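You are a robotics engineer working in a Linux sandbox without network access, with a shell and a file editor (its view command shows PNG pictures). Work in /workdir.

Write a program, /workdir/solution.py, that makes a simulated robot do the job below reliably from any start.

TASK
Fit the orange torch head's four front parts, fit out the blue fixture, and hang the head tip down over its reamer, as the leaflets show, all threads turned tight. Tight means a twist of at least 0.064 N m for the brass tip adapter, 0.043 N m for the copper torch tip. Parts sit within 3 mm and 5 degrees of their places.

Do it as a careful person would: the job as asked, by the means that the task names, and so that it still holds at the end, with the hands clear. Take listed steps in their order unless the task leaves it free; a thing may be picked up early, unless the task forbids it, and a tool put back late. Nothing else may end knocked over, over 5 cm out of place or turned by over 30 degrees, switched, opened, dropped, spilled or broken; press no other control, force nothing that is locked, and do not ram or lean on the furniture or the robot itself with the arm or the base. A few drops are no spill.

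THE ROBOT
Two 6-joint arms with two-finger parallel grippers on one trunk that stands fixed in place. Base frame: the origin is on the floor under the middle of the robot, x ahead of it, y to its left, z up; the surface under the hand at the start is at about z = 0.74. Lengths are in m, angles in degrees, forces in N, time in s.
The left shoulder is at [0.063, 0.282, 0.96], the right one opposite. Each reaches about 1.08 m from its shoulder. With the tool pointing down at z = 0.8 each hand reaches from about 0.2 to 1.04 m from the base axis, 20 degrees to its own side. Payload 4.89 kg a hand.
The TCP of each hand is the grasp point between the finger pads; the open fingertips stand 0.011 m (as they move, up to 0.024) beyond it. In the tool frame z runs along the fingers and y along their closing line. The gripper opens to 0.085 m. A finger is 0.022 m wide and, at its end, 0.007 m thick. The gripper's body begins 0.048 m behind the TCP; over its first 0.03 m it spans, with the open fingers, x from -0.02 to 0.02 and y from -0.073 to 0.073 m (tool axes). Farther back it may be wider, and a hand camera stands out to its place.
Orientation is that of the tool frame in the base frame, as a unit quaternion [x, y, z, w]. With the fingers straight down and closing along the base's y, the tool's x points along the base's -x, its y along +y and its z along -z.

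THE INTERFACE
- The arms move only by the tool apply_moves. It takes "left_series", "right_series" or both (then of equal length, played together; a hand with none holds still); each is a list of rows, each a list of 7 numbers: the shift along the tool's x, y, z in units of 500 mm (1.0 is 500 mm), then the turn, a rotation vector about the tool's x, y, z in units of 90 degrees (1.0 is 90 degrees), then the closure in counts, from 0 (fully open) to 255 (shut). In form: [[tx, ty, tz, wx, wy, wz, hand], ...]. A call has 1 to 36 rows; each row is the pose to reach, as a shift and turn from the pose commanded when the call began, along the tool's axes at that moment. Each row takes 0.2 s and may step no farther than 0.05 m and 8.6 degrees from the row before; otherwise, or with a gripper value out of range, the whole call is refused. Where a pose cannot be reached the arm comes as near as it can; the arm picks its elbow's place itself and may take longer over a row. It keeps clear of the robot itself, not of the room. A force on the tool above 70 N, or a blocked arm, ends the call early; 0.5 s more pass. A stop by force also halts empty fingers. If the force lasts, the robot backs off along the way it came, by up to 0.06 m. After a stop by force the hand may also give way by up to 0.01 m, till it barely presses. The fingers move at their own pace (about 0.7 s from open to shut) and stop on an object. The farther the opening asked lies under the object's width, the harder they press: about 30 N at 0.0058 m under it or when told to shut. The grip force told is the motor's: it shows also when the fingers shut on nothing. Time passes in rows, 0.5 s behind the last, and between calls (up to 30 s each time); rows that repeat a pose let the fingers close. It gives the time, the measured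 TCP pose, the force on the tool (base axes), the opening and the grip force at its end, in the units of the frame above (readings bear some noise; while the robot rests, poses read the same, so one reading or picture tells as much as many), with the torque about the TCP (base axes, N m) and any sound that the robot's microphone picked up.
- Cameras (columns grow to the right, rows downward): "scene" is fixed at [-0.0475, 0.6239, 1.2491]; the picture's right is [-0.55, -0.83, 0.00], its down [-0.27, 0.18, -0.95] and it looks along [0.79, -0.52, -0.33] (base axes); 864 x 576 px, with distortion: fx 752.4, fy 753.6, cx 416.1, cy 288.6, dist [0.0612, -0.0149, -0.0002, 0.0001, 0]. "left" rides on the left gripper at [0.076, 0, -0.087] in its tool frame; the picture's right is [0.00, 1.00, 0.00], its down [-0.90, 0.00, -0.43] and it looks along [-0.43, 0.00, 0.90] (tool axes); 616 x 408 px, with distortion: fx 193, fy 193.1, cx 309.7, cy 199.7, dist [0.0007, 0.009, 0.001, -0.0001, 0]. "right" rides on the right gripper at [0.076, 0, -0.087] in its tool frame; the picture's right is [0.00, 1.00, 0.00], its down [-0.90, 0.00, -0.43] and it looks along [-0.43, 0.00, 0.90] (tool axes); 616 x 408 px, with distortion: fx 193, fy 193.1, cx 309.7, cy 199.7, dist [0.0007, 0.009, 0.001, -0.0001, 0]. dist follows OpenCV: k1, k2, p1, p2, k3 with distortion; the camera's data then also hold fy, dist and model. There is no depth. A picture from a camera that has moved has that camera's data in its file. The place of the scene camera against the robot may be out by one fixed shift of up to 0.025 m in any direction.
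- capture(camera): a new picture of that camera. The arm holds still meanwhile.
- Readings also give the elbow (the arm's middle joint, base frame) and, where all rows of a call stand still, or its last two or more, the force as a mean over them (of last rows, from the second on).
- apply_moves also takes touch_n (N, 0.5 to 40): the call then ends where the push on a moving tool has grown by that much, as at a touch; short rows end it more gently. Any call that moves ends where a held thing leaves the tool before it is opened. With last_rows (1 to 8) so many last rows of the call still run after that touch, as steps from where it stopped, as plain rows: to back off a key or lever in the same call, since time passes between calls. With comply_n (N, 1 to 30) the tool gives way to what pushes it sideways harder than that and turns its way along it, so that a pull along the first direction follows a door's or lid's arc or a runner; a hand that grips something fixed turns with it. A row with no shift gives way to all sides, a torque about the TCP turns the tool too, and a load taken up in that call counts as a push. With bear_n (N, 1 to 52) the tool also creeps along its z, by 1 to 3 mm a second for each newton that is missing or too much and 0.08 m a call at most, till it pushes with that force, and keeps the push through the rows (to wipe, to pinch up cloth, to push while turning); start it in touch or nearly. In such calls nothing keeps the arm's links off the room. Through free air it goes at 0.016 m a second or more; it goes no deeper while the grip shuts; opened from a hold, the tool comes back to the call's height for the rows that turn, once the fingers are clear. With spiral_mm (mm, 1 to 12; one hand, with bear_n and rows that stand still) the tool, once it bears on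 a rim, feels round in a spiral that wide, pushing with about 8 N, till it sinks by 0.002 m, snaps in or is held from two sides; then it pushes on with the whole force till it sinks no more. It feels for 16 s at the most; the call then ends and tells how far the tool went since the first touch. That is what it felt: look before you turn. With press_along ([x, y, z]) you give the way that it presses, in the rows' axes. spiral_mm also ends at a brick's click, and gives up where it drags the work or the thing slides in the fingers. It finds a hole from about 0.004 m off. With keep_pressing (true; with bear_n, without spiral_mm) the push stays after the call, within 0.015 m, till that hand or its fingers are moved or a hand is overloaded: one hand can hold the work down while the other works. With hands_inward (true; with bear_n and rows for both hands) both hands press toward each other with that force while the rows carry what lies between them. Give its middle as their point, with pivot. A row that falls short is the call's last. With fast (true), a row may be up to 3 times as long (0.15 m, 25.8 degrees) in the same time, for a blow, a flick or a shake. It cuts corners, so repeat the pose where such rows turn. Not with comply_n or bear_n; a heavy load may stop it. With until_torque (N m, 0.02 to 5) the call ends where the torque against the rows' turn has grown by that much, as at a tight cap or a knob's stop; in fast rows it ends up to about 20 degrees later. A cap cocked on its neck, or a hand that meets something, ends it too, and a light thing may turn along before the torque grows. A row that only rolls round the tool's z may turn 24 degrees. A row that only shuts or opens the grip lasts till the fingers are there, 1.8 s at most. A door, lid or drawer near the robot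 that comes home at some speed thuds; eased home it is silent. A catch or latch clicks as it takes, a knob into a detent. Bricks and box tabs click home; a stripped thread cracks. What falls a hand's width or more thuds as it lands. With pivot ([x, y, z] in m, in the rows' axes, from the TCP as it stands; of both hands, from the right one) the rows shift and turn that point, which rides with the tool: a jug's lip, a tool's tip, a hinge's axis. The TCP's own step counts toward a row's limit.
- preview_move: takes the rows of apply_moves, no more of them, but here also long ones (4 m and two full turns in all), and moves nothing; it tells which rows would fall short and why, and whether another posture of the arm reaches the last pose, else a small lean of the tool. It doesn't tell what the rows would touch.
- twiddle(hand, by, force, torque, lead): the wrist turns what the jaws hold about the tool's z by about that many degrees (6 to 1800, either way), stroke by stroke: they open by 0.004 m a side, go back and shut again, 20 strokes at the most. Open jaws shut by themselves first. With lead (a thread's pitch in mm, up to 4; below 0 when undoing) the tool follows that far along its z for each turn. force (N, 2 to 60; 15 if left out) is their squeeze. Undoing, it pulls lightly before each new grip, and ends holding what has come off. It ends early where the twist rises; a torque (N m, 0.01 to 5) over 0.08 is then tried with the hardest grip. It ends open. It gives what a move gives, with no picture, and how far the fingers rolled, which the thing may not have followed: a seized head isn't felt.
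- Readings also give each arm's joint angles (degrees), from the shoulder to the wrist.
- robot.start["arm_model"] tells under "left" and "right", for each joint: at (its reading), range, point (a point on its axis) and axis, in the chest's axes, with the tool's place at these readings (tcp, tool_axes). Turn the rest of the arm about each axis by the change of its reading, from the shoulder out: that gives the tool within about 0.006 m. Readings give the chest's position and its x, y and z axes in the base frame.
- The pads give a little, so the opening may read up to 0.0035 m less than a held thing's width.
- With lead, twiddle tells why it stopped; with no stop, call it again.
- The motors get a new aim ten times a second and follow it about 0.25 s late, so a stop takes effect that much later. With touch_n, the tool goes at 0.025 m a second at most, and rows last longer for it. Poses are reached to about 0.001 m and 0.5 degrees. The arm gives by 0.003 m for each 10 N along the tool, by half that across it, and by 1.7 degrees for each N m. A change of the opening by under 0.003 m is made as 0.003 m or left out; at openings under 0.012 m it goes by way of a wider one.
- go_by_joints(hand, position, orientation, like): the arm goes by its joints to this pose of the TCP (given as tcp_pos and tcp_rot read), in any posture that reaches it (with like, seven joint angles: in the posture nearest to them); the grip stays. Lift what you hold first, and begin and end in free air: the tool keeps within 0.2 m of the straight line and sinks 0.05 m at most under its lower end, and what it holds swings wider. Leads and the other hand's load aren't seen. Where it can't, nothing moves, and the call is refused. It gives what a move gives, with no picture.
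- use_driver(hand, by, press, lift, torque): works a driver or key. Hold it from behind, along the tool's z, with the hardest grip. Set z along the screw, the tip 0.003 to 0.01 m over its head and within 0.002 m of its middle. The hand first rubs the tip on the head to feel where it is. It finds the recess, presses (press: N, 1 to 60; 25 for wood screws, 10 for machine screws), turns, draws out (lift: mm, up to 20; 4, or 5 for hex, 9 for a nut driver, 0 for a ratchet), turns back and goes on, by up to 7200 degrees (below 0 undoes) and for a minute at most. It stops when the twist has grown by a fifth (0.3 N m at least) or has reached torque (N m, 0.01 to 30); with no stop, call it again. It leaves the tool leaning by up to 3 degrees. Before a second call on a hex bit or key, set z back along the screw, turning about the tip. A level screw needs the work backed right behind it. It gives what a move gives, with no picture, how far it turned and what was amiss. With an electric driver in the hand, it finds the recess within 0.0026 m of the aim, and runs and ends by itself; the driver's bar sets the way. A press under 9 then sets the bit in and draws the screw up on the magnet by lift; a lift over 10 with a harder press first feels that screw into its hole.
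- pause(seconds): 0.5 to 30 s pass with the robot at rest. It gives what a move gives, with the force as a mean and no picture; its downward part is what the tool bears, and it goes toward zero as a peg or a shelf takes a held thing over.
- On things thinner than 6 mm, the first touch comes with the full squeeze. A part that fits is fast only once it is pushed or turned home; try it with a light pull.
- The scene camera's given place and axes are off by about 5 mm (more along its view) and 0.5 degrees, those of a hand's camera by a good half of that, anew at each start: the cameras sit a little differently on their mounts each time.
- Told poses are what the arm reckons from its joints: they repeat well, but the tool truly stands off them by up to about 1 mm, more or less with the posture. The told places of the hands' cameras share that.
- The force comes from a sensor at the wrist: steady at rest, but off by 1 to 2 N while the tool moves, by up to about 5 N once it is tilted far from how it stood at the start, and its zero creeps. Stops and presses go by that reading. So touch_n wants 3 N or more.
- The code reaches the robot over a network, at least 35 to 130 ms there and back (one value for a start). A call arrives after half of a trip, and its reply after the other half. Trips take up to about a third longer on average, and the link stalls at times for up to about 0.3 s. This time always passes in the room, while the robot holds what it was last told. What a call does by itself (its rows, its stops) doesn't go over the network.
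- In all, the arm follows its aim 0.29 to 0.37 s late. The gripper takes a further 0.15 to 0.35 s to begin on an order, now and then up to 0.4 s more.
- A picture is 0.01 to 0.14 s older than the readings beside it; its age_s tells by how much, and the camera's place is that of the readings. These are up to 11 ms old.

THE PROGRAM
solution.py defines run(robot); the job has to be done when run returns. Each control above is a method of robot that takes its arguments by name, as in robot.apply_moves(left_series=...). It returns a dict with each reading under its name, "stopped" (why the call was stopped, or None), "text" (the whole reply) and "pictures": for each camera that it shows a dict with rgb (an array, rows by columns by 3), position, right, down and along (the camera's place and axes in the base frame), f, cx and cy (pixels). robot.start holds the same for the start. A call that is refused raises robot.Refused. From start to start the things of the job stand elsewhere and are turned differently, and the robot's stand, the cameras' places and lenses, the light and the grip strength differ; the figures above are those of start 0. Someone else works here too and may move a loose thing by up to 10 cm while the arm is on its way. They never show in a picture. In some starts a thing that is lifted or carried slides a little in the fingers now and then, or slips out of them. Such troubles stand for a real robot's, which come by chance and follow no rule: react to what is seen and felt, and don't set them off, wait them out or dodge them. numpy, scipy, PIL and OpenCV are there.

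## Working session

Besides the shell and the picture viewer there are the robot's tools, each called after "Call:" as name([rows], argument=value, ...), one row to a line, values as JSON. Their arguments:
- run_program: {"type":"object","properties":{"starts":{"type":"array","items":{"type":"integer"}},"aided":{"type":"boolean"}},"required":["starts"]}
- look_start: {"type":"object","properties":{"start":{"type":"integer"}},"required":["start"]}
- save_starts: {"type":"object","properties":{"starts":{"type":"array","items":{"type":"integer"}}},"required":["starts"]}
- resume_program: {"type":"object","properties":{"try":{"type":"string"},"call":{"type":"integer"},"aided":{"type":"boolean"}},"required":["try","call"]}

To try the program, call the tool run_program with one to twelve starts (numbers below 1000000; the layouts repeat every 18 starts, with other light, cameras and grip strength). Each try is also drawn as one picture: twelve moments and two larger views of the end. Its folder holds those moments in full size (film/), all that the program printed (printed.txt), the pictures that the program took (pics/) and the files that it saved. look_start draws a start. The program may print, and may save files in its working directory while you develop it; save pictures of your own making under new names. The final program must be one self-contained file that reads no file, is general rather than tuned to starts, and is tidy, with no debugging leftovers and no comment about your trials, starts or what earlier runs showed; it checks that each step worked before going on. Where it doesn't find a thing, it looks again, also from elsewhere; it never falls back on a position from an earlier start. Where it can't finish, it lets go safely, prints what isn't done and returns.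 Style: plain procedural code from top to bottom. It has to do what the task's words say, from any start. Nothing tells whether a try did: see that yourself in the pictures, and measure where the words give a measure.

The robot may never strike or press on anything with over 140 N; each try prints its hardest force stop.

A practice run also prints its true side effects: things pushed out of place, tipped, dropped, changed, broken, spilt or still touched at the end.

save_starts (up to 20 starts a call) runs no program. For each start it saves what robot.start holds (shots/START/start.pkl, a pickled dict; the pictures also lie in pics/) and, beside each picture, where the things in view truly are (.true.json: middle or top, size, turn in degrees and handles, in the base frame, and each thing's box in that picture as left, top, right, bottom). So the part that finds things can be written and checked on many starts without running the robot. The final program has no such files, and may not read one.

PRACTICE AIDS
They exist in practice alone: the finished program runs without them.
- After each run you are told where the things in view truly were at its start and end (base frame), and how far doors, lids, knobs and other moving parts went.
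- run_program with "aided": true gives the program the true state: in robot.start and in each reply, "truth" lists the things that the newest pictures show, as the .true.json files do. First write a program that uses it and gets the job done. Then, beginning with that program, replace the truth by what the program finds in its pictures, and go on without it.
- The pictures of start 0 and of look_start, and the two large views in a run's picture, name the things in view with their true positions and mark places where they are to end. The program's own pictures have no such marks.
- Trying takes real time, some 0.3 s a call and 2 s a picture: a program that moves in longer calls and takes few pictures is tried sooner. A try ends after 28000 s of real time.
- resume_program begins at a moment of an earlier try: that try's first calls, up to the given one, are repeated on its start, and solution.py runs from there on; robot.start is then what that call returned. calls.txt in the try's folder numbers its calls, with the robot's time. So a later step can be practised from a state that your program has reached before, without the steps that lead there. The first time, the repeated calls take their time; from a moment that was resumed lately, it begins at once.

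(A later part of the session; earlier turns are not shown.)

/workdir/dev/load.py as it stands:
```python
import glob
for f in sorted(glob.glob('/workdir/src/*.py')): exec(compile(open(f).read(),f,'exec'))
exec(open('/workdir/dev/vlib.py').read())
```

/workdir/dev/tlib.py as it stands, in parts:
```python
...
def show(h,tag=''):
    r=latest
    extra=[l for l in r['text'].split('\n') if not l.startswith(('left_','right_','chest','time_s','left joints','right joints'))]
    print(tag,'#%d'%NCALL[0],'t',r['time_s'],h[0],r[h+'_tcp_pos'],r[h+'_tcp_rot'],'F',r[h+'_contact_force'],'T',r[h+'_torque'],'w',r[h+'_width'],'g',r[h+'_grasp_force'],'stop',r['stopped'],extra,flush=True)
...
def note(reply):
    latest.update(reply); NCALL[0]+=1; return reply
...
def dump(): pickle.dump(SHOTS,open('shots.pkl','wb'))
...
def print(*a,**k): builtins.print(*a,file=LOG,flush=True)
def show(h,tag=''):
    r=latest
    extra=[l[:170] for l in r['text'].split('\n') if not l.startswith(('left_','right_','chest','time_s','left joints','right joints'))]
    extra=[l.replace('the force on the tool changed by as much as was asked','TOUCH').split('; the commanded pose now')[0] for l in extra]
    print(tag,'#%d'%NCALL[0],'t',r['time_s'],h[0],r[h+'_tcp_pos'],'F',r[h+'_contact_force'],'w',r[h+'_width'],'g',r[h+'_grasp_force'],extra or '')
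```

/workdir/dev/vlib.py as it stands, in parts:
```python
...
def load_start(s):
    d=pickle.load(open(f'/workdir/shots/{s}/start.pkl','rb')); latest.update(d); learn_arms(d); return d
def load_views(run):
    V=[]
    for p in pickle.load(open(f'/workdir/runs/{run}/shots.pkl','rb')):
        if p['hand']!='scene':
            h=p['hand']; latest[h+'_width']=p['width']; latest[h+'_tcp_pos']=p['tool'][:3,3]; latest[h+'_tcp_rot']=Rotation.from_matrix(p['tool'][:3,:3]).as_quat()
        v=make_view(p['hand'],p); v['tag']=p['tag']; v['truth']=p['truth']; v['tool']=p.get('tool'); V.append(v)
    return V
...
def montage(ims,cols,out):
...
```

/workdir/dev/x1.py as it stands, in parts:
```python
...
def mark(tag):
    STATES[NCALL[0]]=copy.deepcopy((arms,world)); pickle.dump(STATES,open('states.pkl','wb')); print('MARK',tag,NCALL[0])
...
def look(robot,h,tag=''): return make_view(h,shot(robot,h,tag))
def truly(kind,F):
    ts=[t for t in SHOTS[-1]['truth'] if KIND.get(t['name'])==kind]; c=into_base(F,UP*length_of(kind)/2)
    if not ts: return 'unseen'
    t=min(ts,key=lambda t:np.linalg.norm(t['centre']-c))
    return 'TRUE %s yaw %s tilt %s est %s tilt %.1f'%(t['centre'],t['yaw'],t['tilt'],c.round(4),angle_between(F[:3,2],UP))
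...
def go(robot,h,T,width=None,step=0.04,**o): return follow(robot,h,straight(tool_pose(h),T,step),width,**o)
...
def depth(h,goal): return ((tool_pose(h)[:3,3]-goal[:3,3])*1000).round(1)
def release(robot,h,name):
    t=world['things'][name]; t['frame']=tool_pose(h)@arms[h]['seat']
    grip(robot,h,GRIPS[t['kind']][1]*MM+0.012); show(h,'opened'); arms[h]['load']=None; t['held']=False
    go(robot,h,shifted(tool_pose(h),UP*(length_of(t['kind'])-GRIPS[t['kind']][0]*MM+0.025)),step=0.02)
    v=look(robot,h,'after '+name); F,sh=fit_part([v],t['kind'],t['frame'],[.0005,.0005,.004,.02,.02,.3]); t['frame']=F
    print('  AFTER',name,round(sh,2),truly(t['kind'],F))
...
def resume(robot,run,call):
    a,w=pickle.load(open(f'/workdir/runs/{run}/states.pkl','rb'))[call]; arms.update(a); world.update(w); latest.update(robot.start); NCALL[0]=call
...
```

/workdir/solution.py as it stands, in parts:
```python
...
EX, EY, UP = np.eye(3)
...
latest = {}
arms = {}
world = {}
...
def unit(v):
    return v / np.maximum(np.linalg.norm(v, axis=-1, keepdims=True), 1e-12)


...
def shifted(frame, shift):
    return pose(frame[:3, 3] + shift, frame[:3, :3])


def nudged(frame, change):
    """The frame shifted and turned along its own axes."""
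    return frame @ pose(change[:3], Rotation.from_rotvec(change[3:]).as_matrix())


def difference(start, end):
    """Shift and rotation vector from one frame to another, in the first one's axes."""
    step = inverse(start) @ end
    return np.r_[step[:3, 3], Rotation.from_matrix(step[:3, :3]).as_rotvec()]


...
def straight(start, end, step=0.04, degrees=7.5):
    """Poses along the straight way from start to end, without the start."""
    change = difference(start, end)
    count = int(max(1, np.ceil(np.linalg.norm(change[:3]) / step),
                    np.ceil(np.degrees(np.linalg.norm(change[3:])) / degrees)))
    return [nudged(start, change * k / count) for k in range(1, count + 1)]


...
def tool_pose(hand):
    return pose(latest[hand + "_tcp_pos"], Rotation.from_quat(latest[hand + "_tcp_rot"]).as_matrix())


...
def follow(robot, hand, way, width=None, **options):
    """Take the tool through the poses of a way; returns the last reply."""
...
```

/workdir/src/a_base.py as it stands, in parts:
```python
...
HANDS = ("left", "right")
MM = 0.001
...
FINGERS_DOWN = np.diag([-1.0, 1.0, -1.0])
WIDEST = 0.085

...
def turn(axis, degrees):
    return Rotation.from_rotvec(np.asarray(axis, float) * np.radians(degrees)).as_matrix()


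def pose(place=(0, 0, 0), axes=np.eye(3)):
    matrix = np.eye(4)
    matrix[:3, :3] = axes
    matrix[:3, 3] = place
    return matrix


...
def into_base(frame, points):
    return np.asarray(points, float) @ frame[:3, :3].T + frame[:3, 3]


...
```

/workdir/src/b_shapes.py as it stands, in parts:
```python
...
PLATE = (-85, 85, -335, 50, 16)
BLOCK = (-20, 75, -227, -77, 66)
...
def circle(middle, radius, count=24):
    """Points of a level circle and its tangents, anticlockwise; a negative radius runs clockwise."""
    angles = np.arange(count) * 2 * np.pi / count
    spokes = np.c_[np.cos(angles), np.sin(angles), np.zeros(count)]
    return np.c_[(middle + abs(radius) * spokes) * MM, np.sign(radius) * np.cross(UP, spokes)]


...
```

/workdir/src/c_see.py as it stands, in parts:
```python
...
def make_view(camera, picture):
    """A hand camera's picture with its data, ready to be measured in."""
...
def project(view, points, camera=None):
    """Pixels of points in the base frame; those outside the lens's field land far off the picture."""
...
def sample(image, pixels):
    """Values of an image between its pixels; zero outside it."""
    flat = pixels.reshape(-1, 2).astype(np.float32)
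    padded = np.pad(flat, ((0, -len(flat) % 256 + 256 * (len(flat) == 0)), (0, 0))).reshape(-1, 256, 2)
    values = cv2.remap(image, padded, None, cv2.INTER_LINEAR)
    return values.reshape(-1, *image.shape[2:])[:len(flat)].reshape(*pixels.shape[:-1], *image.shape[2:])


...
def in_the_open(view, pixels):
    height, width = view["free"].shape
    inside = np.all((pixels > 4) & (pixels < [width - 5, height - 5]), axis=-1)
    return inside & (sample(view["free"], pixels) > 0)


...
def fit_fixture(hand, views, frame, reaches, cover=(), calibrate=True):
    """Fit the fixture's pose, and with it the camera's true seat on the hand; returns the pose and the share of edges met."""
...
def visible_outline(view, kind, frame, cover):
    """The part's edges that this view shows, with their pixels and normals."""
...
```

```bash
cd /workdir && cat > dev/x2.py <<'EOF'
def settle(robot,h,T):
    go(robot,h,T)
    for k in range(3):
        d=difference(tool_pose(h),T); print('   settle',(d*1000).round(1))
        if np.linalg.norm(d[:2])<0.00045: break
        go(robot,h,nudged(tool_pose(h),d*[.6,.6,.6,0,0,0]))
def lower(robot,h,name,goal,deep,n=4,step=0.003):
    go(robot,h,shifted(tool_pose(h),UP*(goal[2,3]-deep-tool_pose(h)[2,3])),step=step,touch_n=n); show(h,'touch'); print('  depth',depth(h,goal))
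def bear(robot,h,goal,n,rows=3,**o):
    follow(robot,h,[tool_pose(h)]*rows,bear_n=n,**o); show(h,'bear %s %s'%(n,o)); print('  depth',depth(h,goal))
def wrench(h): return np.r_[latest[h+'_contact_force'],latest[h+'_torque']]
def feel(robot,h):
    note(robot.pause(seconds=0.6)); return wrench(h)
def contact(h,w,z):
    F,T=w[:3],w[3:]
    return np.array([(z*F[0]-T[1])/F[2],(T[0]+z*F[1])/F[2]])
EOF
cat > dev/p4.py <<'EOF'
def run(robot):
  try:
    resume(robot,'009_start0',51); h='left'; goal=world['goal']; seat=arms[h]['seat']
    for k in range(4): print(feel(robot,h))
    for k in range(3): follow(robot,h,[tool_pose(h)]*4); print(wrench(h))
    print(latest['text'])
    rng=np.random.default_rng(1)
    for trial in range(4):
      for k in range(10):
        w0=feel(robot,h); p=tool_pose(h)[:3,3]
        go(robot,h,shifted(tool_pose(h),UP*(goal[2,3]-0.005-tool_pose(h)[2,3])),step=0.001,touch_n=3)
        print('try',k,((p-goal[:3,3])*1000).round(1),depth(h,goal),wrench(h),latest['stopped'] and latest['stopped'][:30])
        if depth(h,goal)[2]<-3: break
        follow(robot,h,[tool_pose(h)]*4,bear_n=8); w1=wrench(h)-w0; w2=feel(robot,h)-w0
        c=contact(h,w2,-seat[2,3]); print('   ',depth(h,goal),w1.round(3),w2.round(3),(contact(h,w1,-seat[2,3])*1000).round(1),(c*1000).round(1))
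        T=shifted(tool_pose(h),UP*(goal[2,3]+0.005-tool_pose(h)[2,3]))
        follow(robot,h,[T,shifted(T,np.r_[unit(c),0]*0.0005)])
      look(robot,h); print(truly('diffuser',tool_pose(h)@seat))
      if trial==3: break
      T=shifted(tool_pose(h),UP*(goal[2,3]+0.003-tool_pose(h)[2,3])); a=rng.uniform(0,6.3)
      follow(robot,h,straight(tool_pose(h),T,0.002)+[T,shifted(T,np.array([np.cos(a),np.sin(a),0])*0.0012)])
    mark('diffuser in')
    lower(robot,h,'diffuser',goal,0.034); look(robot,h); print(truly('diffuser',tool_pose(h)@arms[h]['seat']))
    for n in (5,9,13,17,22,28): bear(robot,h,goal,n)
    release(robot,h,'diffuser'); mark('diffuser done')
  finally: dump()
EOF
cat src/*.py dev/tlib.py dev/x1.py dev/x2.py dev/p4.py > solution.py
```

```text
(no output)
```

Call:
resume_program(try="009_start0", call=51, aided=true)

```text
start 0: the program ran to its end; ended at 336 s after 108 calls; force stops 0; side effects: none; picture: runs/010_start0/film.png
truly, at the start (base frame, m): reamer middle [0.761, 0.333, 0.759], turned -47.0 degrees; head rest middle [0.625, -0.253, 0.8], turned 15.0 degrees; small oil flask middle [0.772, -0.245, 0.786], turned 35.0 degrees; yellow spatter cup middle [0.635, -0.097, 0.757], turned -88.0 degrees; silver reserve nozzle middle [0.655, -0.439, 0.776], turned -92.0 degrees; silver reserve nozzle middle [0.581, -0.033, 0.776], turned 162.0 degrees; silver reserve nozzle middle [0.847, -0.381, 0.776], turned 159.0 degrees; orange torch head middle [0.775, 0.185, 0.853], turned -90.0 degrees; brass spray cup middle [0.597, 0.1, 0.753], turned -115.0 degrees; brass tip adapter middle [0.664, 0.083, 0.756], turned 158.0 degrees; white gas diffuser middle [0.87, 0.283, 0.751], turned 155.0 degrees; copper torch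 tip middle [0.83, 0.375, 0.766], turned -90.0 degrees; copper torch nozzle middle [0.672, 0.211, 0.776], turned -141.0 degrees
truly, at the end (base frame, m): reamer middle [0.761, 0.333, 0.759], turned -47.0 degrees; head rest middle [0.625, -0.253, 0.8], turned 15.0 degrees; small oil flask middle [0.772, -0.245, 0.786], turned 35.0 degrees; yellow spatter cup middle [0.635, -0.097, 0.757], turned -88.0 degrees; silver reserve nozzle middle [0.655, -0.439, 0.776], turned -92.0 degrees; silver reserve nozzle middle [0.581, -0.033, 0.776], turned 162.0 degrees; silver reserve nozzle middle [0.847, -0.381, 0.776], turned 159.0 degrees; orange torch head middle [0.775, 0.185, 0.853], turned -92.0 degrees; brass spray cup middle [0.597, 0.1, 0.753], turned -115.0 degrees; brass tip adapter middle [0.775, 0.185, 0.958], turned 148.0 degrees; white gas diffuser middle [0.775, 0.185, 0.953], turned 165.0 degrees; copper torch tip middle [0.83, 0.375, 0.766], turned -90.0 degrees; copper torch nozzle middle [0.672, 0.211, 0.776], turned -141.0 degrees; torch head leaflet middle [1.085, 0.335, 0.873], turned -91.0 degrees
```

```bash
cd /workdir && cut -c1-240 runs/010_start0/log.txt
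```

```text
[ 0.1   0.2   0.3  -0.03  0.02 -0.01]
[-0.1  -0.2   0.5   0.02  0.01 -0.02]
[-0.2  -0.1   0.3   0.   -0.02 -0.01]
[ 0.    0.    0.4   0.    0.01 -0.02]
[ 0.   -0.1   0.3   0.01  0.02 -0.01]
[ 0.    0.    0.4  -0.01  0.01 -0.02]
[-0.2  -0.1   0.3   0.   -0.01 -0.02]
time_s: 194.2
left_tcp_pos: [0.7735, 0.1835, 1.0042]
left_tcp_rot: [0.002, 1.0, -0.003, -0.003]
left_contact_force: [-0.2, -0.1, 0.3]
left_mean force: [-0.12, -0.05, 0.38]
left_torque: [0.0, -0.01, -0.02]
left_width: 0.0192
left_grasp_force: 29.3
left_joint angles: [7.9, 36.4, 0.0, 61.7, 97.9, 89.5, 7.7]
left_elbow: [0.309, 0.3778, 1.302]
right_tcp_pos: [0.4002, -0.5202, 1.1186]
right_tcp_rot: [-0.004, 1.0, -0.002, 0.002]
right_contact_force: [-0.3, 0.4, 0.7]
right_mean force: [-0.45, 0.71, 0.6]
right_torque: [-0.07, -0.04, 0.0]
right_width: 0.0852
right_grasp_force: 0.0
right_joint angles: [-38.6, -22.8, 0.0, 111.6, 89.0, 90.0, -39.0]
right_elbow: [-0.0639, -0.3119, 1.3521]
left joints allow a turn about the tool's z of: [180.0, -160.0]
chest position: [0.0, 0.0001, 0.9601]
chest axes: [[1.0, 0.0, 0.0], [0.0, 1.0, 0.0], [0.0, 0.0, 1.0]]
try 0 [-0.4 -0.2  2.5] [-0.2 -0.1  0.3] [-0.7   0.3   1.   -0.03 -0.07  0.  ] stopped in row 6 (left hand): 
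    [-0.1 -0.1  0.2] [-1.5   0.7   7.8  -0.01 -0.13  0.03] [-1.    0.6   8.1  -0.02 -0.07  0.02] [22.4 -3.9] [12.3 -4.7]
try 1 [-0.3 -0.2  1.3] [ 0.2 -0.3  0.3] [-0.3   0.2   1.   -0.03 -0.02  0.  ] stopped in row 5 (left hand): 
    [ 0.2 -0.4  0.2] [-0.8   0.1   7.6   0.09 -0.03  0.  ] [-0.8   0.4   7.9   0.06 -0.04 -0.01] [ 7.1 11.5] [8.1 6.1]
try 2 [0.7 0.5 1.4] [ 0.5  0.3 -5.2] [ 0.3  -0.4   0.3   0.06  0.01  0.  ] None
TRUE [0.775, 0.185, 0.98] yaw 165.0 tilt 0 est [0.7749 0.1836 0.9778] tilt 0.2
try 0 [-0.7  0.1  2.4] [-0.7  0.   0.1] [-0.1   0.2   0.7  -0.03  0.01  0.  ] stopped in row 6 (left hand): 
    [-0.7  0.  -0. ] [-0.9   0.5   8.4  -0.02 -0.02  0.02] [-1.    0.6   8.3   0.   -0.07  0.02] [ 5.6 -4.1] [12.  -2.1]
try 1 [-0.4  0.1  1.1] [-0.6  0.   0.2] [-0.2   0.    0.6   0.    0.   -0.02] stopped in row 5 (left hand): 
    [-0.6 -0.1  0.1] [-0.7   0.1   7.7   0.03  0.01 -0.01] [-0.7   0.4   7.9   0.05  0.   -0.01] [1.4 3.5] [2.6 4.8]
try 2 [-0.4 -0.2  0.9] [-0.2  0.1 -0. ] [-0.2   0.1   0.6  -0.03  0.02 -0.01] stopped in row 5 (left hand): 
    [-0.2  0.1 -0.1] [-1.3   0.    7.9   0.08 -0.08  0.01] [-0.9   0.1   7.8   0.08 -0.05  0.01] [15.  10.1] [9.8 9.9]
try 3 [0.3 0.8 1.1] [ 0.5  0.8 -0.3] [ 0.4  -0.4  -0.1   0.04 -0.02 -0.02] stopped in row 5 (left hand): 
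    [  0.8   0.6 -11.5] [ 0.5   0.    0.8  -0.01  0.07  0.02] [ 0.4   0.1   0.5  -0.01  0.04  0.02] [-106.1  -12.5] [-103.8  -25.9]
try 4 [-0.3  0.5  5.2] [-0.5  0.1  0.3] [ 0.4   0.1   0.4   0.    0.07 -0.01] stopped in row 9 (left hand): 
    [-0.2  0.1  0.3] [-1.    0.2   8.8   0.05 -0.02  0.02] [-1.    0.1   8.8   0.05 -0.02  0.02] [5.6 5. ] [5.6 5.3]
try 5 [-0.1  0.1  1.2] [-0.   0.   0.2] [ 0.2   0.    0.7  -0.01  0.05  0.  ] stopped in row 5 (left hand): 
    [0.3 0.  0.1] [-1.2   0.4   7.8   0.03 -0.02  0.  ] [-1.2   0.2   7.7   0.04 -0.04  0.  ] [7.1 2.3] [9.8 4.4]
try 6 [0.7 0.7 1.2] [ 1.   0.6 -4.6] [-0.4  -0.3   0.    0.04 -0.05  0.01] None
TRUE [0.775, 0.185, 0.98] yaw 165.0 tilt 0 est [0.7753 0.184  0.9784] tilt 0.1
try 0 [1.7 0.  2.1] [ 1.6  0.1 -0.4] [ 0.3  -0.1   0.2   0.04  0.09  0.01] stopped in row 7 (left hand): 
    [  1.4   0.1 -11.2] [ 0.1   0.2   0.8  -0.03  0.05  0.01] [ 0.3   0.    0.8  -0.01  0.1   0.01] [-66.2 -44.9] [-136.1  -12.5]
try 1 [ 2.  -0.1  4.5] [ 1.7  0.1 -4.9] [-0.4  -0.1   0.1   0.02 -0.01  0.01] None
TRUE [0.775, 0.185, 0.98] yaw 165.0 tilt 0 est [0.776  0.1835 0.9781] tilt 0.1
try 0 [1.8 0.8 3. ] [ 2.   0.6 -0.4] [-0.3  -0.6   0.8   0.06 -0.01 -0.02] stopped in row 7 (left hand): 
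    [ 2.4  0.7 -4.4] [-0.4  -0.4   0.8   0.02  0.03  0.01] [-0.3  -0.3   0.5   0.01  0.03  0.02] [-22.7  39.8] [-42.2  37.8]
try 1 [2.2 1.  4.5] [ 1.7  1.  -0.1] [ 0.2  -0.8   0.5   0.07  0.07 -0.01] stopped in row 8 (left hand): 
    [ 1.7  0.8 -8. ] [-0.5  -0.2   1.3  -0.03  0.02  0.03] [-0.1  -0.3   0.9  -0.01  0.07  0.03] [ -4.  -18.5] [-74.5  -1.2]
try 2 [1.  1.2 4.6] [ 1.1  1.  -0.2] [ 0.6  -0.5   0.6  -0.01  0.06 -0.01] stopped in row 9 (left hand): 
    [ 1.4  0.7 -8.4] [-0.7  -0.6   0.9   0.07 -0.04  0.  ] [-0.3  -0.4   0.6   0.07 -0.04  0.01] [67.5 97.6] [ 81.5 136.5]
try 3 [1.6 1.7 4.9] [1.5 1.5 0.3] [-0.1   0.4   0.3  -0.05 -0.01 -0.02] stopped in row 8 (left hand): 
    [1.6 1.4 0.3] [-1.1   0.1   7.8   0.02  0.01 -0.03] [-1.    0.2   7.7  -0.01  0.01 -0.02] [2.9 2.2] [ 2.6 -2.1]
try 4 [1.6 1.3 0.3] [1.6 1.3 0.3] [-0.2  -0.1   0.5   0.01 -0.03 -0.02] stopped in row 4 (left hand): 
    [1.7 1.2 0.3] [-0.9   0.4   7.2  -0.03  0.05  0.  ] [-1.1   0.5   7.5  -0.04  0.    0.  ] [-3.2 -5.8] [ 4.4 -7.3]
try 5 [1.6 1.1 1.1] [ 1.6  0.6 -0.5] [-0.5  -0.6   0.6   0.01 -0.03 -0.01] stopped in row 5 (left hand): 
    [ 1.6  0.8 -9.4] [-0.3  -0.1   0.9   0.   -0.02  0.03] [ 0.1   0.1   1.1  -0.01  0.03  0.03] [32.1  3.3] [-30.  -11.8]
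try 6 [1.8 0.4 5. ] [ 1.7  0.3 -5.3] [-0.5   0.    0.6  -0.01 -0.01 -0.02] None
TRUE [0.776, 0.185, 0.98] yaw 165.0 tilt 0 est [0.776  0.1837 0.9777] tilt 0.1
MARK diffuser in 148
touch #149 t 324.3 l [0.7752, 0.1841, 0.9709] F [0.1, -0.2, 1.4] w 0.0192 g 29.7 ['stopped in row 10 (left hand): TOUCH']
  depth [  1.3   0.3 -30.8]
TRUE [0.775, 0.185, 0.954] yaw 165.0 tilt 0 est [0.7756 0.1837 0.9522] tilt 0.1
bear 5 {} #151 t 325.8 l [0.7752, 0.184, 0.9708] F [-0.1, 0.2, 4.5] w 0.0192 g 29.5 
  depth [  1.3   0.2 -30.9]
bear 9 {} #152 t 327.2 l [0.7754, 0.1839, 0.9707] F [-1.0, 0.6, 10.1] w 0.0192 g 29.7 
  depth [  1.5   0.1 -31. ]
bear 13 {} #153 t 328.6 l [0.7755, 0.1839, 0.9706] F [-1.9, 0.3, 13.8] w 0.0192 g 29.9 
  depth [  1.6   0.1 -31.1]
bear 17 {} #154 t 329.9 l [0.7758, 0.1839, 0.97] F [-2.4, 0.6, 15.9] w 0.0192 g 30.1 ['heard: snap']
  depth [  1.9   0.1 -31.7]
bear 22 {} #155 t 331.3 l [0.7756, 0.184, 0.9699] F [-2.5, 0.6, 21.1] w 0.0192 g 29.9 
  depth [  1.7   0.2 -31.8]
bear 28 {} #156 t 332.7 l [0.7756, 0.1842, 0.9633] F [-0.3, -0.5, 18.1] w 0.0192 g 29.4 
  depth [  1.7   0.4 -38.4]
opened #157 t 334.7 l [0.7755, 0.1842, 0.9633] F [0.1, -0.7, 0.2] w 0.0316 g 0.1 
  AFTER diffuser 0.66 TRUE [0.775, 0.185, 0.953] yaw 165.0 tilt 0 est [0.7761 0.1835 0.9488] tilt 0.4
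MARK diffuser done 159
```

```bash
cd /workdir
cat > /tmp/t.py <<'EOF'
exec(open('/workdir/dev/load.py').read())
load_start(0)
a,w=pickle.load(open('/workdir/runs/009_start0/states.pkl','rb'))[51]; arms.update(a); world.update(w)
V=load_views('009_start0')
print([v['tag'] for v in V])
print(world['things']['head']['frame'],world['fixture']['left'], difference(np.eye(4),arms['left']['correction'])*1000)
H=world['things']['head']['frame'].copy(); H[:3,3]=[0.7755,0.1837,0.754]
ims=[]
def crop(v,items,c,half=45,size=500):
    s=size/(2*half); M=np.array([[s,0,-s*(c[0]-half)],[0,s,-s*(c[1]-half)]])
    im=cv2.warpAffine(np.clip(v['rgb']*1.4,0,255).astype(np.uint8),M,(size,size),flags=cv2.INTER_CUBIC)
    for k,F in items:
        e,px,n=visible_outline(v,k,F,())
        for u in px@M[:,:2].T+M[:,2]: cv2.circle(im,tuple(np.round(u).astype(int).tolist()),1,(0,255,0),-1)
    return Image.fromarray(im)
for v in V[:3:2]:
    A=pose(H[:3,3]+UP*.186,turn(UP,148+90))
    ims.append(crop(v,[('head',H),('adapter',A)],project(v,into_base(H,[[0,0,.18]]))[0]))
montage(ims,2,'/workdir/v/a.png')
EOF
python /tmp/t.py
```

```text
['after adapter', 'pre diffuser', 'hover diffuser', '', 'after diffuser', 'pre tip', 'hover tip', '', 'after tip', 'pre nozzle', 'hover nozzle', '', 'after nozzle']
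[[1.     0.     0.     0.7742]
 [0.     1.     0.     0.184 ]
 [0.     0.     1.     0.754 ]
 [0.     0.     0.     1.    ]] [[ 1.     -0.0012  0.0003  0.7741]
 [ 0.0012  1.      0.0005  0.1831]
 [-0.0003 -0.0005  1.      0.738 ]
 [ 0.      0.      0.      1.    ]] [-0.2455  2.1026 -1.4945  0.0081  1.215  -6.3113]
(1000, 500)
```

View /workdir/v/a.png

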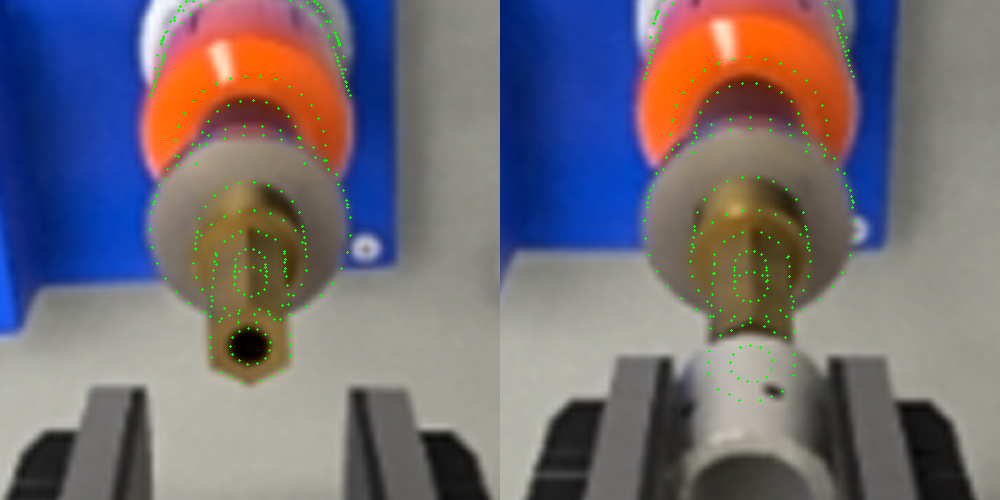

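```bash
cd /workdir && cat > dev/p5.py <<'EOF'
def run(robot):
  try:
    resume(robot,'007_start0',36); h='left'
    def tw():
        W=np.array([feel(robot,h) for k in range(8)]); return W.mean(0).round(3),W[:,5].std().round(3)
    print(tw())
    for tq in (0.079,0.1,0.13,0.17,0.22,0.3,0.45,0.7):
        r=note(robot.twiddle(hand=h,by=90,force=20,torque=tq,lead=1.0)); show(h,'tw %s'%tq); print(latest[h+'_tcp_rot'],latest[h+'_torque'])
        look(robot,h); print(truly('adapter',tool_pose(h)),truly('head',tool_pose(h)))
        if 'crack' in r['text']: break
  finally: dump()
EOF
cat src/*.py dev/tlib.py dev/x1.py dev/x2.py dev/p5.py > solution.py
```

```text
(no output)
```

Call:
resume_program(try="007_start0", call=36, aided=true)

```text
start 0: the program ran to its end; ended at 285 s after 24 calls; force stops 0; side effects: none; picture: runs/011_start0/film.png
truly, at the start (base frame, m): reamer middle [0.761, 0.333, 0.759], turned -47.0 degrees; head rest middle [0.625, -0.253, 0.8], turned 15.0 degrees; small oil flask middle [0.772, -0.245, 0.786], turned 35.0 degrees; yellow spatter cup middle [0.635, -0.097, 0.757], turned -88.0 degrees; silver reserve nozzle middle [0.655, -0.439, 0.776], turned -92.0 degrees; silver reserve nozzle middle [0.581, -0.033, 0.776], turned 162.0 degrees; silver reserve nozzle middle [0.847, -0.381, 0.776], turned 159.0 degrees; orange torch head middle [0.775, 0.185, 0.853], turned -90.0 degrees; brass spray cup middle [0.597, 0.1, 0.753], turned -115.0 degrees; brass tip adapter middle [0.664, 0.083, 0.756], turned 158.0 degrees; white gas diffuser middle [0.87, 0.283, 0.751], turned 155.0 degrees; copper torch tip middle [0.83, 0.375, 0.766], turned -90.0 degrees; copper torch nozzle middle [0.672, 0.211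, 0.776], turned -141.0 degrees
truly, at the end (base frame, m): reamer middle [0.761, 0.333, 0.759], turned -47.0 degrees; head rest middle [0.625, -0.253, 0.8], turned 15.0 degrees; small oil flask middle [0.772, -0.245, 0.786], turned 35.0 degrees; yellow spatter cup middle [0.635, -0.097, 0.757], turned -88.0 degrees; silver reserve nozzle middle [0.655, -0.439, 0.776], turned -92.0 degrees; silver reserve nozzle middle [0.581, -0.033, 0.776], turned 162.0 degrees; silver reserve nozzle middle [0.847, -0.381, 0.776], turned 159.0 degrees; orange torch head middle [0.775, 0.185, 0.853], turned -92.0 degrees; brass spray cup middle [0.597, 0.1, 0.753], turned -115.0 degrees; brass tip adapter middle [0.775, 0.185, 0.958], turned 148.0 degrees; white gas diffuser middle [0.87, 0.283, 0.751], turned 155.0 degrees; copper torch tip middle [0.83, 0.375, 0.766], turned -90.0 degrees; copper torch nozzle middle [0.672, 0.211, 0.776], turned -141.0 degrees; torch head leaflet middle [1.085, 0.335, 0.873], turned -91.0 degrees
```

```bash
cd /workdir && cut -c1-330 runs/011_start0/log.txt
```

```text
(array([-0.45 , -0.45 , -0.3  ,  0.069, -0.051, -0.01 ]), np.float64(0.0))
tw 0.079 #45 t 186.5 l [0.7758, 0.184, 0.9779] F [-0.1, -0.2, -0.2] w 0.0192 g 0.1 ['fingers rolled: 0.0', 'strokes: 2', 'stopped: the twist at the wrist rose to the torque asked for']
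[0.032, 0.999, 0.0, -0.007] [0.02, -0.01, -0.02]
TRUE [0.775, 0.185, 0.958] yaw 148.0 tilt 0 est [0.7756 0.184  0.9619] tilt 179.2 TRUE [0.775, 0.185, 0.853] yaw -92.0 tilt 0 est [0.7744 0.184  0.8809] tilt 179.2
tw 0.1 #47 t 199.0 l [0.7758, 0.184, 0.9779] F [0.2, -0.5, -0.5] w 0.0192 g 0.1 ['fingers rolled: 0.0', 'strokes: 2', 'stopped: the twist at the wrist rose to the torque asked for']
[0.034, 0.999, 0.0, -0.007] [0.07, 0.04, -0.01]
TRUE [0.775, 0.185, 0.958] yaw 148.0 tilt 0 est [0.7756 0.184  0.9619] tilt 179.2 TRUE [0.775, 0.185, 0.853] yaw -92.0 tilt 0 est [0.7744 0.184  0.8809] tilt 179.2
tw 0.13 #49 t 211.3 l [0.7759, 0.184, 0.9779] F [-0.1, -0.5, 0.2] w 0.0192 g 0.0 ['fingers rolled: 0.0', 'strokes: 2', 'stopped: the twist at the wrist rose to the torque asked for']
[0.041, 0.999, 0.0, -0.006] [0.07, -0.01, -0.01]
TRUE [0.775, 0.185, 0.958] yaw 148.0 tilt 0 est [0.7757 0.184  0.9619] tilt 179.3 TRUE [0.775, 0.185, 0.853] yaw -92.0 tilt 0 est [0.7747 0.184  0.8809] tilt 179.3
tw 0.17 #51 t 223.7 l [0.7761, 0.184, 0.9779] F [-0.2, -0.2, -0.2] w 0.0192 g 0.0 ['fingers rolled: 0.0', 'strokes: 2', 'stopped: the twist at the wrist rose to the torque asked for']
[0.047, 0.999, 0.0, -0.006] [0.03, -0.01, 0.0]
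TRUE [0.775, 0.185, 0.958] yaw 148.0 tilt 0 est [0.7759 0.184  0.9619] tilt 179.3 TRUE [0.775, 0.185, 0.853] yaw -92.0 tilt 0 est [0.7749 0.1841 0.8809] tilt 179.3
tw 0.22 #53 t 232.6 l [0.7758, 0.1833, 0.9779] F [-0.1, 0.6, 0.2] w 0.0196 g 0.1 ['fingers rolled: 90.0', 'strokes: 2']
[0.738, 0.674, -0.003, -0.004] [-0.09, 0.0, -0.02]
TRUE [0.775, 0.185, 0.958] yaw 148.0 tilt 0 est [0.7756 0.1833 0.9619] tilt 179.4 TRUE [0.775, 0.185, 0.853] yaw -92.0 tilt 0 est [0.7748 0.1835 0.8809] tilt 179.4
tw 0.3 #55 t 248.1 l [0.7753, 0.1836, 0.9779] F [0.0, 0.1, 0.1] w 0.0211 g 0.1 ['fingers rolled: 90.0', 'strokes: 2']
[0.888, 0.459, -0.001, -0.002] [-0.01, 0.0, 0.0]
TRUE [0.775, 0.185, 0.958] yaw 148.0 tilt 0 est [0.7752 0.1836 0.9619] tilt 179.7 TRUE [0.775, 0.185, 0.853] yaw -92.0 tilt 0 est [0.7749 0.1839 0.8809] tilt 179.7
tw 0.45 #57 t 262.8 l [0.7752, 0.184, 0.9778] F [-0.1, 0.1, 0.0] w 0.0196 g 0.1 ['fingers rolled: 90.0', 'strokes: 2']
[0.977, 0.215, -0.004, -0.001] [-0.01, 0.0, -0.02]
TRUE [0.775, 0.185, 0.958] yaw 148.0 tilt 0 est [0.7751 0.184  0.9618] tilt 179.5 TRUE [0.775, 0.185, 0.853] yaw -92.0 tilt 0 est [0.7744 0.184  0.8808] tilt 179.5
tw 0.7 #59 t 284.6 l [0.7751, 0.184, 0.9777] F [-0.4, 0.3, -0.2] w 0.0211 g 0.1 ['fingers rolled: 90.0', 'strokes: 2']
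[0.887, 0.461, -0.002, 0.0] [-0.06, -0.04, 0.01]
TRUE [0.775, 0.185, 0.958] yaw 148.0 tilt 0 est [0.775  0.184  0.9617] tilt 179.8 TRUE [0.775, 0.185, 0.853] yaw -92.0 tilt 0 est [0.7748 0.1838 0.8807] tilt 179.8
```

```bash
cd /workdir
cat > /tmp/t.py <<'EOF'
exec(open('/workdir/dev/load.py').read())
ims=[]
for s in range(18):
    d=load_start(s)
    T=json.load(open(f'/workdir/shots/{s}/pics/000_scene.true.json'))
    print(s,d['left_tcp_pos'],d['left_tcp_rot'],d['right_tcp_pos'],d['chest position'])
    for h in HANDS:
        im=Image.fromarray(np.asarray(d['pictures'][h]['rgb'],np.uint8)).resize((246,163)); ImageDraw.Draw(im).text((2,2),f'{s}{h[0]}',fill=(255,255,0)); ims.append(im)
montage(ims,6,'/workdir/v/a.png')
T=json.load(open(f'/workdir/shots/4/pics/000_scene.true.json'))
print([t for t in (T if isinstance(T,list) else T['things']) if 'head' in t['name'] or 'adapter' in t['name']])
EOF
python /tmp/t.py
```

```text
0 [0.6076, 0.2975, 1.0439] [0.002, 1.0, -0.001, 0.0] [0.5684, -0.2279, 1.1209] [0.0, 0.0001, 0.9601]
1 [0.6934, 0.3717, 1.057] [0.0, 1.0, 0.0, 0.001] [0.5991, -0.2483, 1.0354] [-0.0001, -0.0, 0.96]
2 [0.5393, 0.1527, 1.0639] [-0.001, 1.0, 0.0, 0.0] [0.4848, -0.3731, 1.0475] [-0.0001, -0.0, 0.96]
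3 [0.5082, 0.3189, 1.0351] [0.0, 1.0, 0.0, 0.0] [0.5342, -0.1699, 1.115] [0.0001, -0.0, 0.9601]
4 [0.6005, 0.306, 1.0528] [0.0, 1.0, 0.0, 0.0] [0.6237, -0.2509, 1.0464] [-0.0, 0.0, 0.9599]
5 [0.5166, 0.2168, 1.101] [0.0, 1.0, 0.0, 0.0] [0.6384, -0.2646, 1.0853] [0.0001, -0.0, 0.9601]
6 [0.5034, 0.3713, 1.0378] [-0.001, 1.0, 0.0, 0.001] [0.5339, -0.171, 1.1043] [-0.0001, -0.0001, 0.9601]
7 [0.6236, 0.2864, 1.0569] [-0.001, 1.0, 0.001, 0.001] [0.5188, -0.212, 1.0849] [0.0002, -0.0001, 0.96]
8 [0.5732, 0.2867, 1.1117] [0.0, 1.0, 0.0, -0.001] [0.6139, -0.1886, 1.0643] [0.0001, 0.0001, 0.9599]
9 [0.6003, 0.3168, 1.0865] [0.0, 1.0, 0.0, 0.0] [0.5521, -0.0956, 1.1062] [-0.0, 0.0, 0.9599]
10 [0.5487, 0.3409, 1.0224] [0.0, 1.0, 0.0, 0.0] [0.5627, -0.2616, 1.1053] [0.0, 0.0, 0.96]
11 [0.6757, 0.4276, 1.0334] [0.0, 1.0, 0.0, 0.0] [0.5396, -0.1513, 1.0236] [0.0, 0.0002, 0.9597]
12 [0.5072, 0.2387, 1.096] [0.0, 1.0, 0.0, 0.0] [0.5396, -0.2611, 1.0598] [-0.0001, -0.0001, 0.9599]
13 [0.5252, 0.3371, 1.0854] [0.0, 1.0, 0.0, 0.0] [0.5841, -0.1394, 1.0753] [0.0, 0.0, 0.9601]
14 [0.5051, 0.2439, 1.1071] [0.0, 1.0, 0.0, 0.0] [0.6222, -0.1625, 1.0235] [-0.0002, 0.0001, 0.96]
15 [0.605, 0.209, 1.0536] [0.0, 1.0, 0.0, 0.0] [0.5448, -0.373, 1.0794] [0.0001, 0.0001, 0.96]
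16 [0.5348, 0.1675, 1.0861] [-0.001, 1.0, 0.0, 0.0] [0.5603, -0.3211, 1.0943] [-0.0, -0.0001, 0.9599]
17 [0.5215, 0.2052, 1.047] [0.0, 1.0, 0.0, -0.001] [0.5652, -0.1819, 1.0472] [0.0001, 0.0, 0.96]
(1476, 978)
[{'name': 'head rest', 'centre': [0.692, -0.02, 0.8], 'size': [0.052, 0.052, 0.12], 'yaw': -121.0, 'tilt': 0, 'foot_top_z': [0.74, 0.86], 'box': [423, 244, 442, 254]}, {'name': 'orange torch head', 'centre': [0.478, 0.287, 0.766], 'size': [0.056, 0.056, 0.194], 'yaw': 39.0, 'tilt': 92, 'foot_top_z': [0.724, 0.809], 'box': [190, 242, 294, 277]}, {'name': 'brass tip adapter', 'centre': [0.443, 0.328, 0.746], 'size': [0.012, 0.014, 0.032], 'yaw': 105.0, 'tilt': 90, 'foot_top_z': [0.74, 0.752], 'box': [205, 261, 219, 270]}, {'name': 'torch head leaflet', 'centre': [0.876, 0.341, 0.873], 'size': [0.42, 0.193, 0.265], 'yaw': -92.0, 'tilt': 0, 'foot_top_z': [0.74, 1.005], 'box': [294, 2, 478, 235]}]
```

View /workdir/v/a.png

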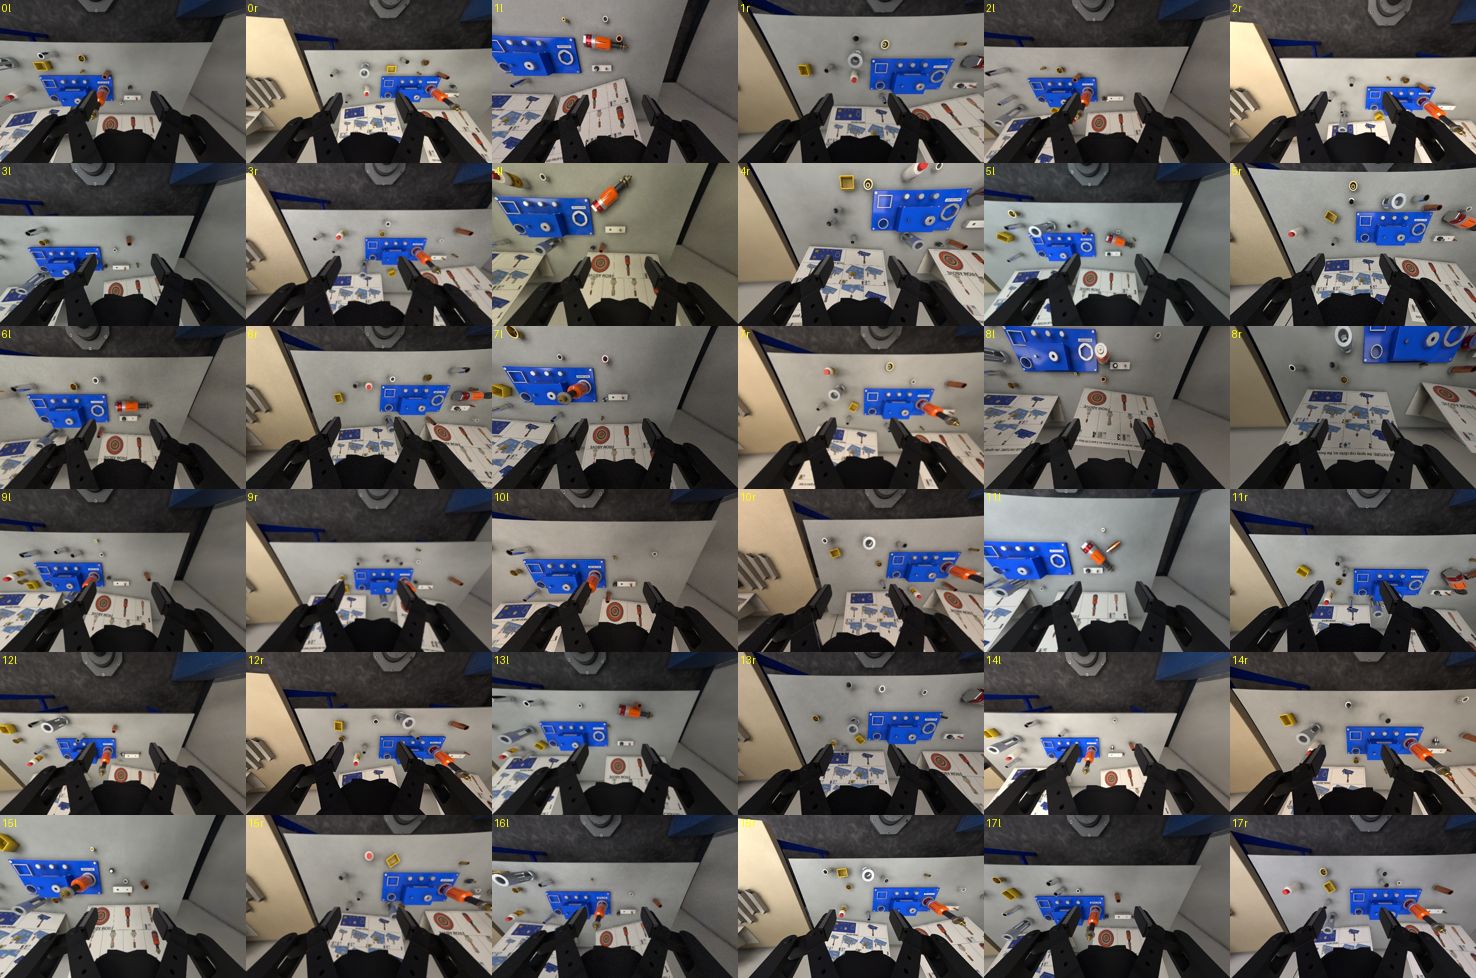

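```bash
cd /workdir && cat > src/e_find.py <<'EOF'


# ---------------------------------------------------------------- finding things

def level_grid(xs, ys, z):
    return np.stack([*np.meshgrid(xs, ys, indexing="ij"), np.full((len(xs), len(ys)), z)], -1)


def guess_fixture(views):
    """Where a plate with its block covers the most blue; returns that pose and the share of blue there."""
    step = 0.005
    xs, ys = np.arange(0.1, 1.2, step), np.arange(-0.9, 0.9, step)
    maps = []
    for *_, top in (PLATE, BLOCK):
        blue, seen = 0.2, 0.4
        for view in views:
            red, green, bluish = np.moveaxis(view["smooth"], -1, 0)
            pixels = project(view, level_grid(xs, ys, TABLE + top * MM))
            free = in_the_open(view, pixels)
            blue = blue + free * sample(((bluish > 1.8 * red + 25) & (bluish > 1.4 * green)).astype(np.float32), pixels)
            seen = seen + free
        maps.append((blue / seen).astype(np.float32))
    around = level_grid(np.arange(-72, 73) * step, np.arange(-72, 73) * step, 0)
    best, best_share = None, 0.0
    for yaw in np.arange(-180, 180, 2.0):
        x, y, _ = np.moveaxis(around @ turn(UP, yaw) / MM, -1, 0)
        masks = [((x > x0) & (x < x1) & (y > y0) & (y < y1)).astype(np.float32) for x0, x1, y0, y1, _ in (PLATE, BLOCK)]
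        shares = sum(cv2.filter2D(blue, -1, mask) for blue, mask in zip(maps, masks)) / np.sum(masks)
        i, j = np.unravel_index(shares.argmax(), shares.shape)
        if shares[i, j] > best_share:
            best, best_share = pose([xs[i], ys[j], TABLE], turn(UP, yaw)), shares[i, j]
    return best, best_share
EOF
sed -i 's/^WIDEST = 0.085/WIDEST = 0.085\nTABLE = 0.74/' src/a_base.py
cat >> dev/vlib.py <<'EOF'
def true_holder(s):
    return np.array(HOLDERS[s%18])
EOF
cat > /tmp/t.py <<'EOF'
exec(open('/workdir/dev/load.py').read())
for s in range(20):
    d=load_start(s); V=[make_view(h,d['pictures'][h]) for h in HANDS]
    t=time.time(); F,sh=guess_fixture(V); out=''
    for G in (F,F@pose([0,-.285,0],turn(UP,180))):
        G2,s2=fit_fixture('left',V,G,(8,8,6,5,4,3,2,2),calibrate=False)
        out+=' | %s %.1f %.2f'%(G2[:3,3].round(3),np.degrees(np.arctan2(G2[1,0],G2[0,0])),s2)
    print(s,F[:2,3],np.degrees(np.arctan2(F[1,0],F[0,0])).round(),round(sh,2),out,round(time.time()-t,1))
EOF
python /tmp/t.py
```

```text
0 [0.765 0.185] 0.0 0.72  | [0.772 0.182 0.734] -0.2 0.62 | [ 0.766 -0.1    0.738] -179.7 0.19 2.8
1 [0.675 0.13 ] 0.0 0.79  | [0.679 0.133 0.737] -0.6 0.45 | [ 0.676 -0.154  0.739] 179.5 0.15 2.8
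2 [0.72  0.035] 0.0 0.69  | [0.722 0.037 0.742] 0.2 0.57 | [ 0.722 -0.249  0.741] -179.8 0.20 2.9
3 [ 0.72  -0.145] -180.0 0.75  | [ 0.723 -0.145  0.739] -179.0 0.23 | [0.721 0.137 0.737] 0.2 0.48 2.9
4 [0.575 0.14 ] 0.0 0.76  | [0.576 0.136 0.736] 0.4 0.45 | [ 0.576 -0.143  0.74 ] 179.9 0.12 2.9
5 [ 0.675 -0.2  ] -180.0 0.78  | [ 0.673 -0.201  0.738] 179.6 0.18 | [0.674 0.083 0.737] -0.2 0.60 2.7
6 [0.625 0.23 ] 0.0 0.77  | [0.625 0.228 0.736] 0.0 0.52 | [ 0.625 -0.056  0.738] -179.9 0.14 2.8
7 [ 0.625 -0.15 ] -180.0 0.71  | [ 0.626 -0.15   0.737] -179.9 0.17 | [0.625 0.133 0.74 ] 0.1 0.50 2.6
8 [0.425 0.185] 0.0 0.72  | [0.427 0.186 0.74 ] -0.2 0.64 | [ 0.426 -0.099  0.74 ] 179.9 0.18 2.6
9 [0.77 0.14] 0.0 0.74  | [0.772 0.135 0.739] -0.3 0.57 | [ 0.77  -0.146  0.741] -179.4 0.21 2.5
10 [0.67  0.235] 0.0 0.75  | [0.674 0.237 0.743] 0.1 0.61 | [ 0.673 -0.049  0.742] -179.8 0.20 3.0
11 [0.725 0.185] 0.0 0.79  | [0.727 0.185 0.737] -0.2 0.55 | [ 0.726 -0.1    0.74 ] -179.8 0.16 2.7
12 [ 0.765 -0.155] -180.0 0.66  | [ 0.766 -0.152  0.738] 180.0 0.27 | [0.767 0.133 0.737] 0.2 0.55 2.9
13 [0.67  0.235] 0.0 0.78  | [0.674 0.235 0.736] -0.0 0.59 | [ 0.672 -0.049  0.737] 179.9 0.17 2.9
14 [ 0.77 -0.15] -180.0 0.7  | [ 0.77 -0.15  0.74] -179.9 0.24 | [0.771 0.134 0.739] 0.4 0.47 3.0
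15 [ 0.625 -0.25 ] -180.0 0.72  | [ 0.624 -0.249  0.74 ] -179.9 0.12 | [0.624 0.036 0.739] -0.0 0.56 2.9
16 [0.72  0.085] 0.0 0.75  | [0.723 0.085 0.739] 0.4 0.59 | [ 0.723 -0.201  0.739] -179.7 0.22 3.1
17 [ 0.72 -0.15] -180.0 0.72  | [ 0.72  -0.151  0.736] -179.6 0.21 | [0.724 0.133 0.734] -0.0 0.68 3.0
18 [0.77  0.185] 0.0 0.76  | [0.768 0.184 0.739] 0.5 0.45 | [ 0.769 -0.1    0.74 ] -179.9 0.15 2.9
19 [0.675 0.14 ] 0.0 0.78  | [0.677 0.138 0.739] -0.4 0.59 | [ 0.674 -0.146  0.739] 179.4 0.20 2.9
```

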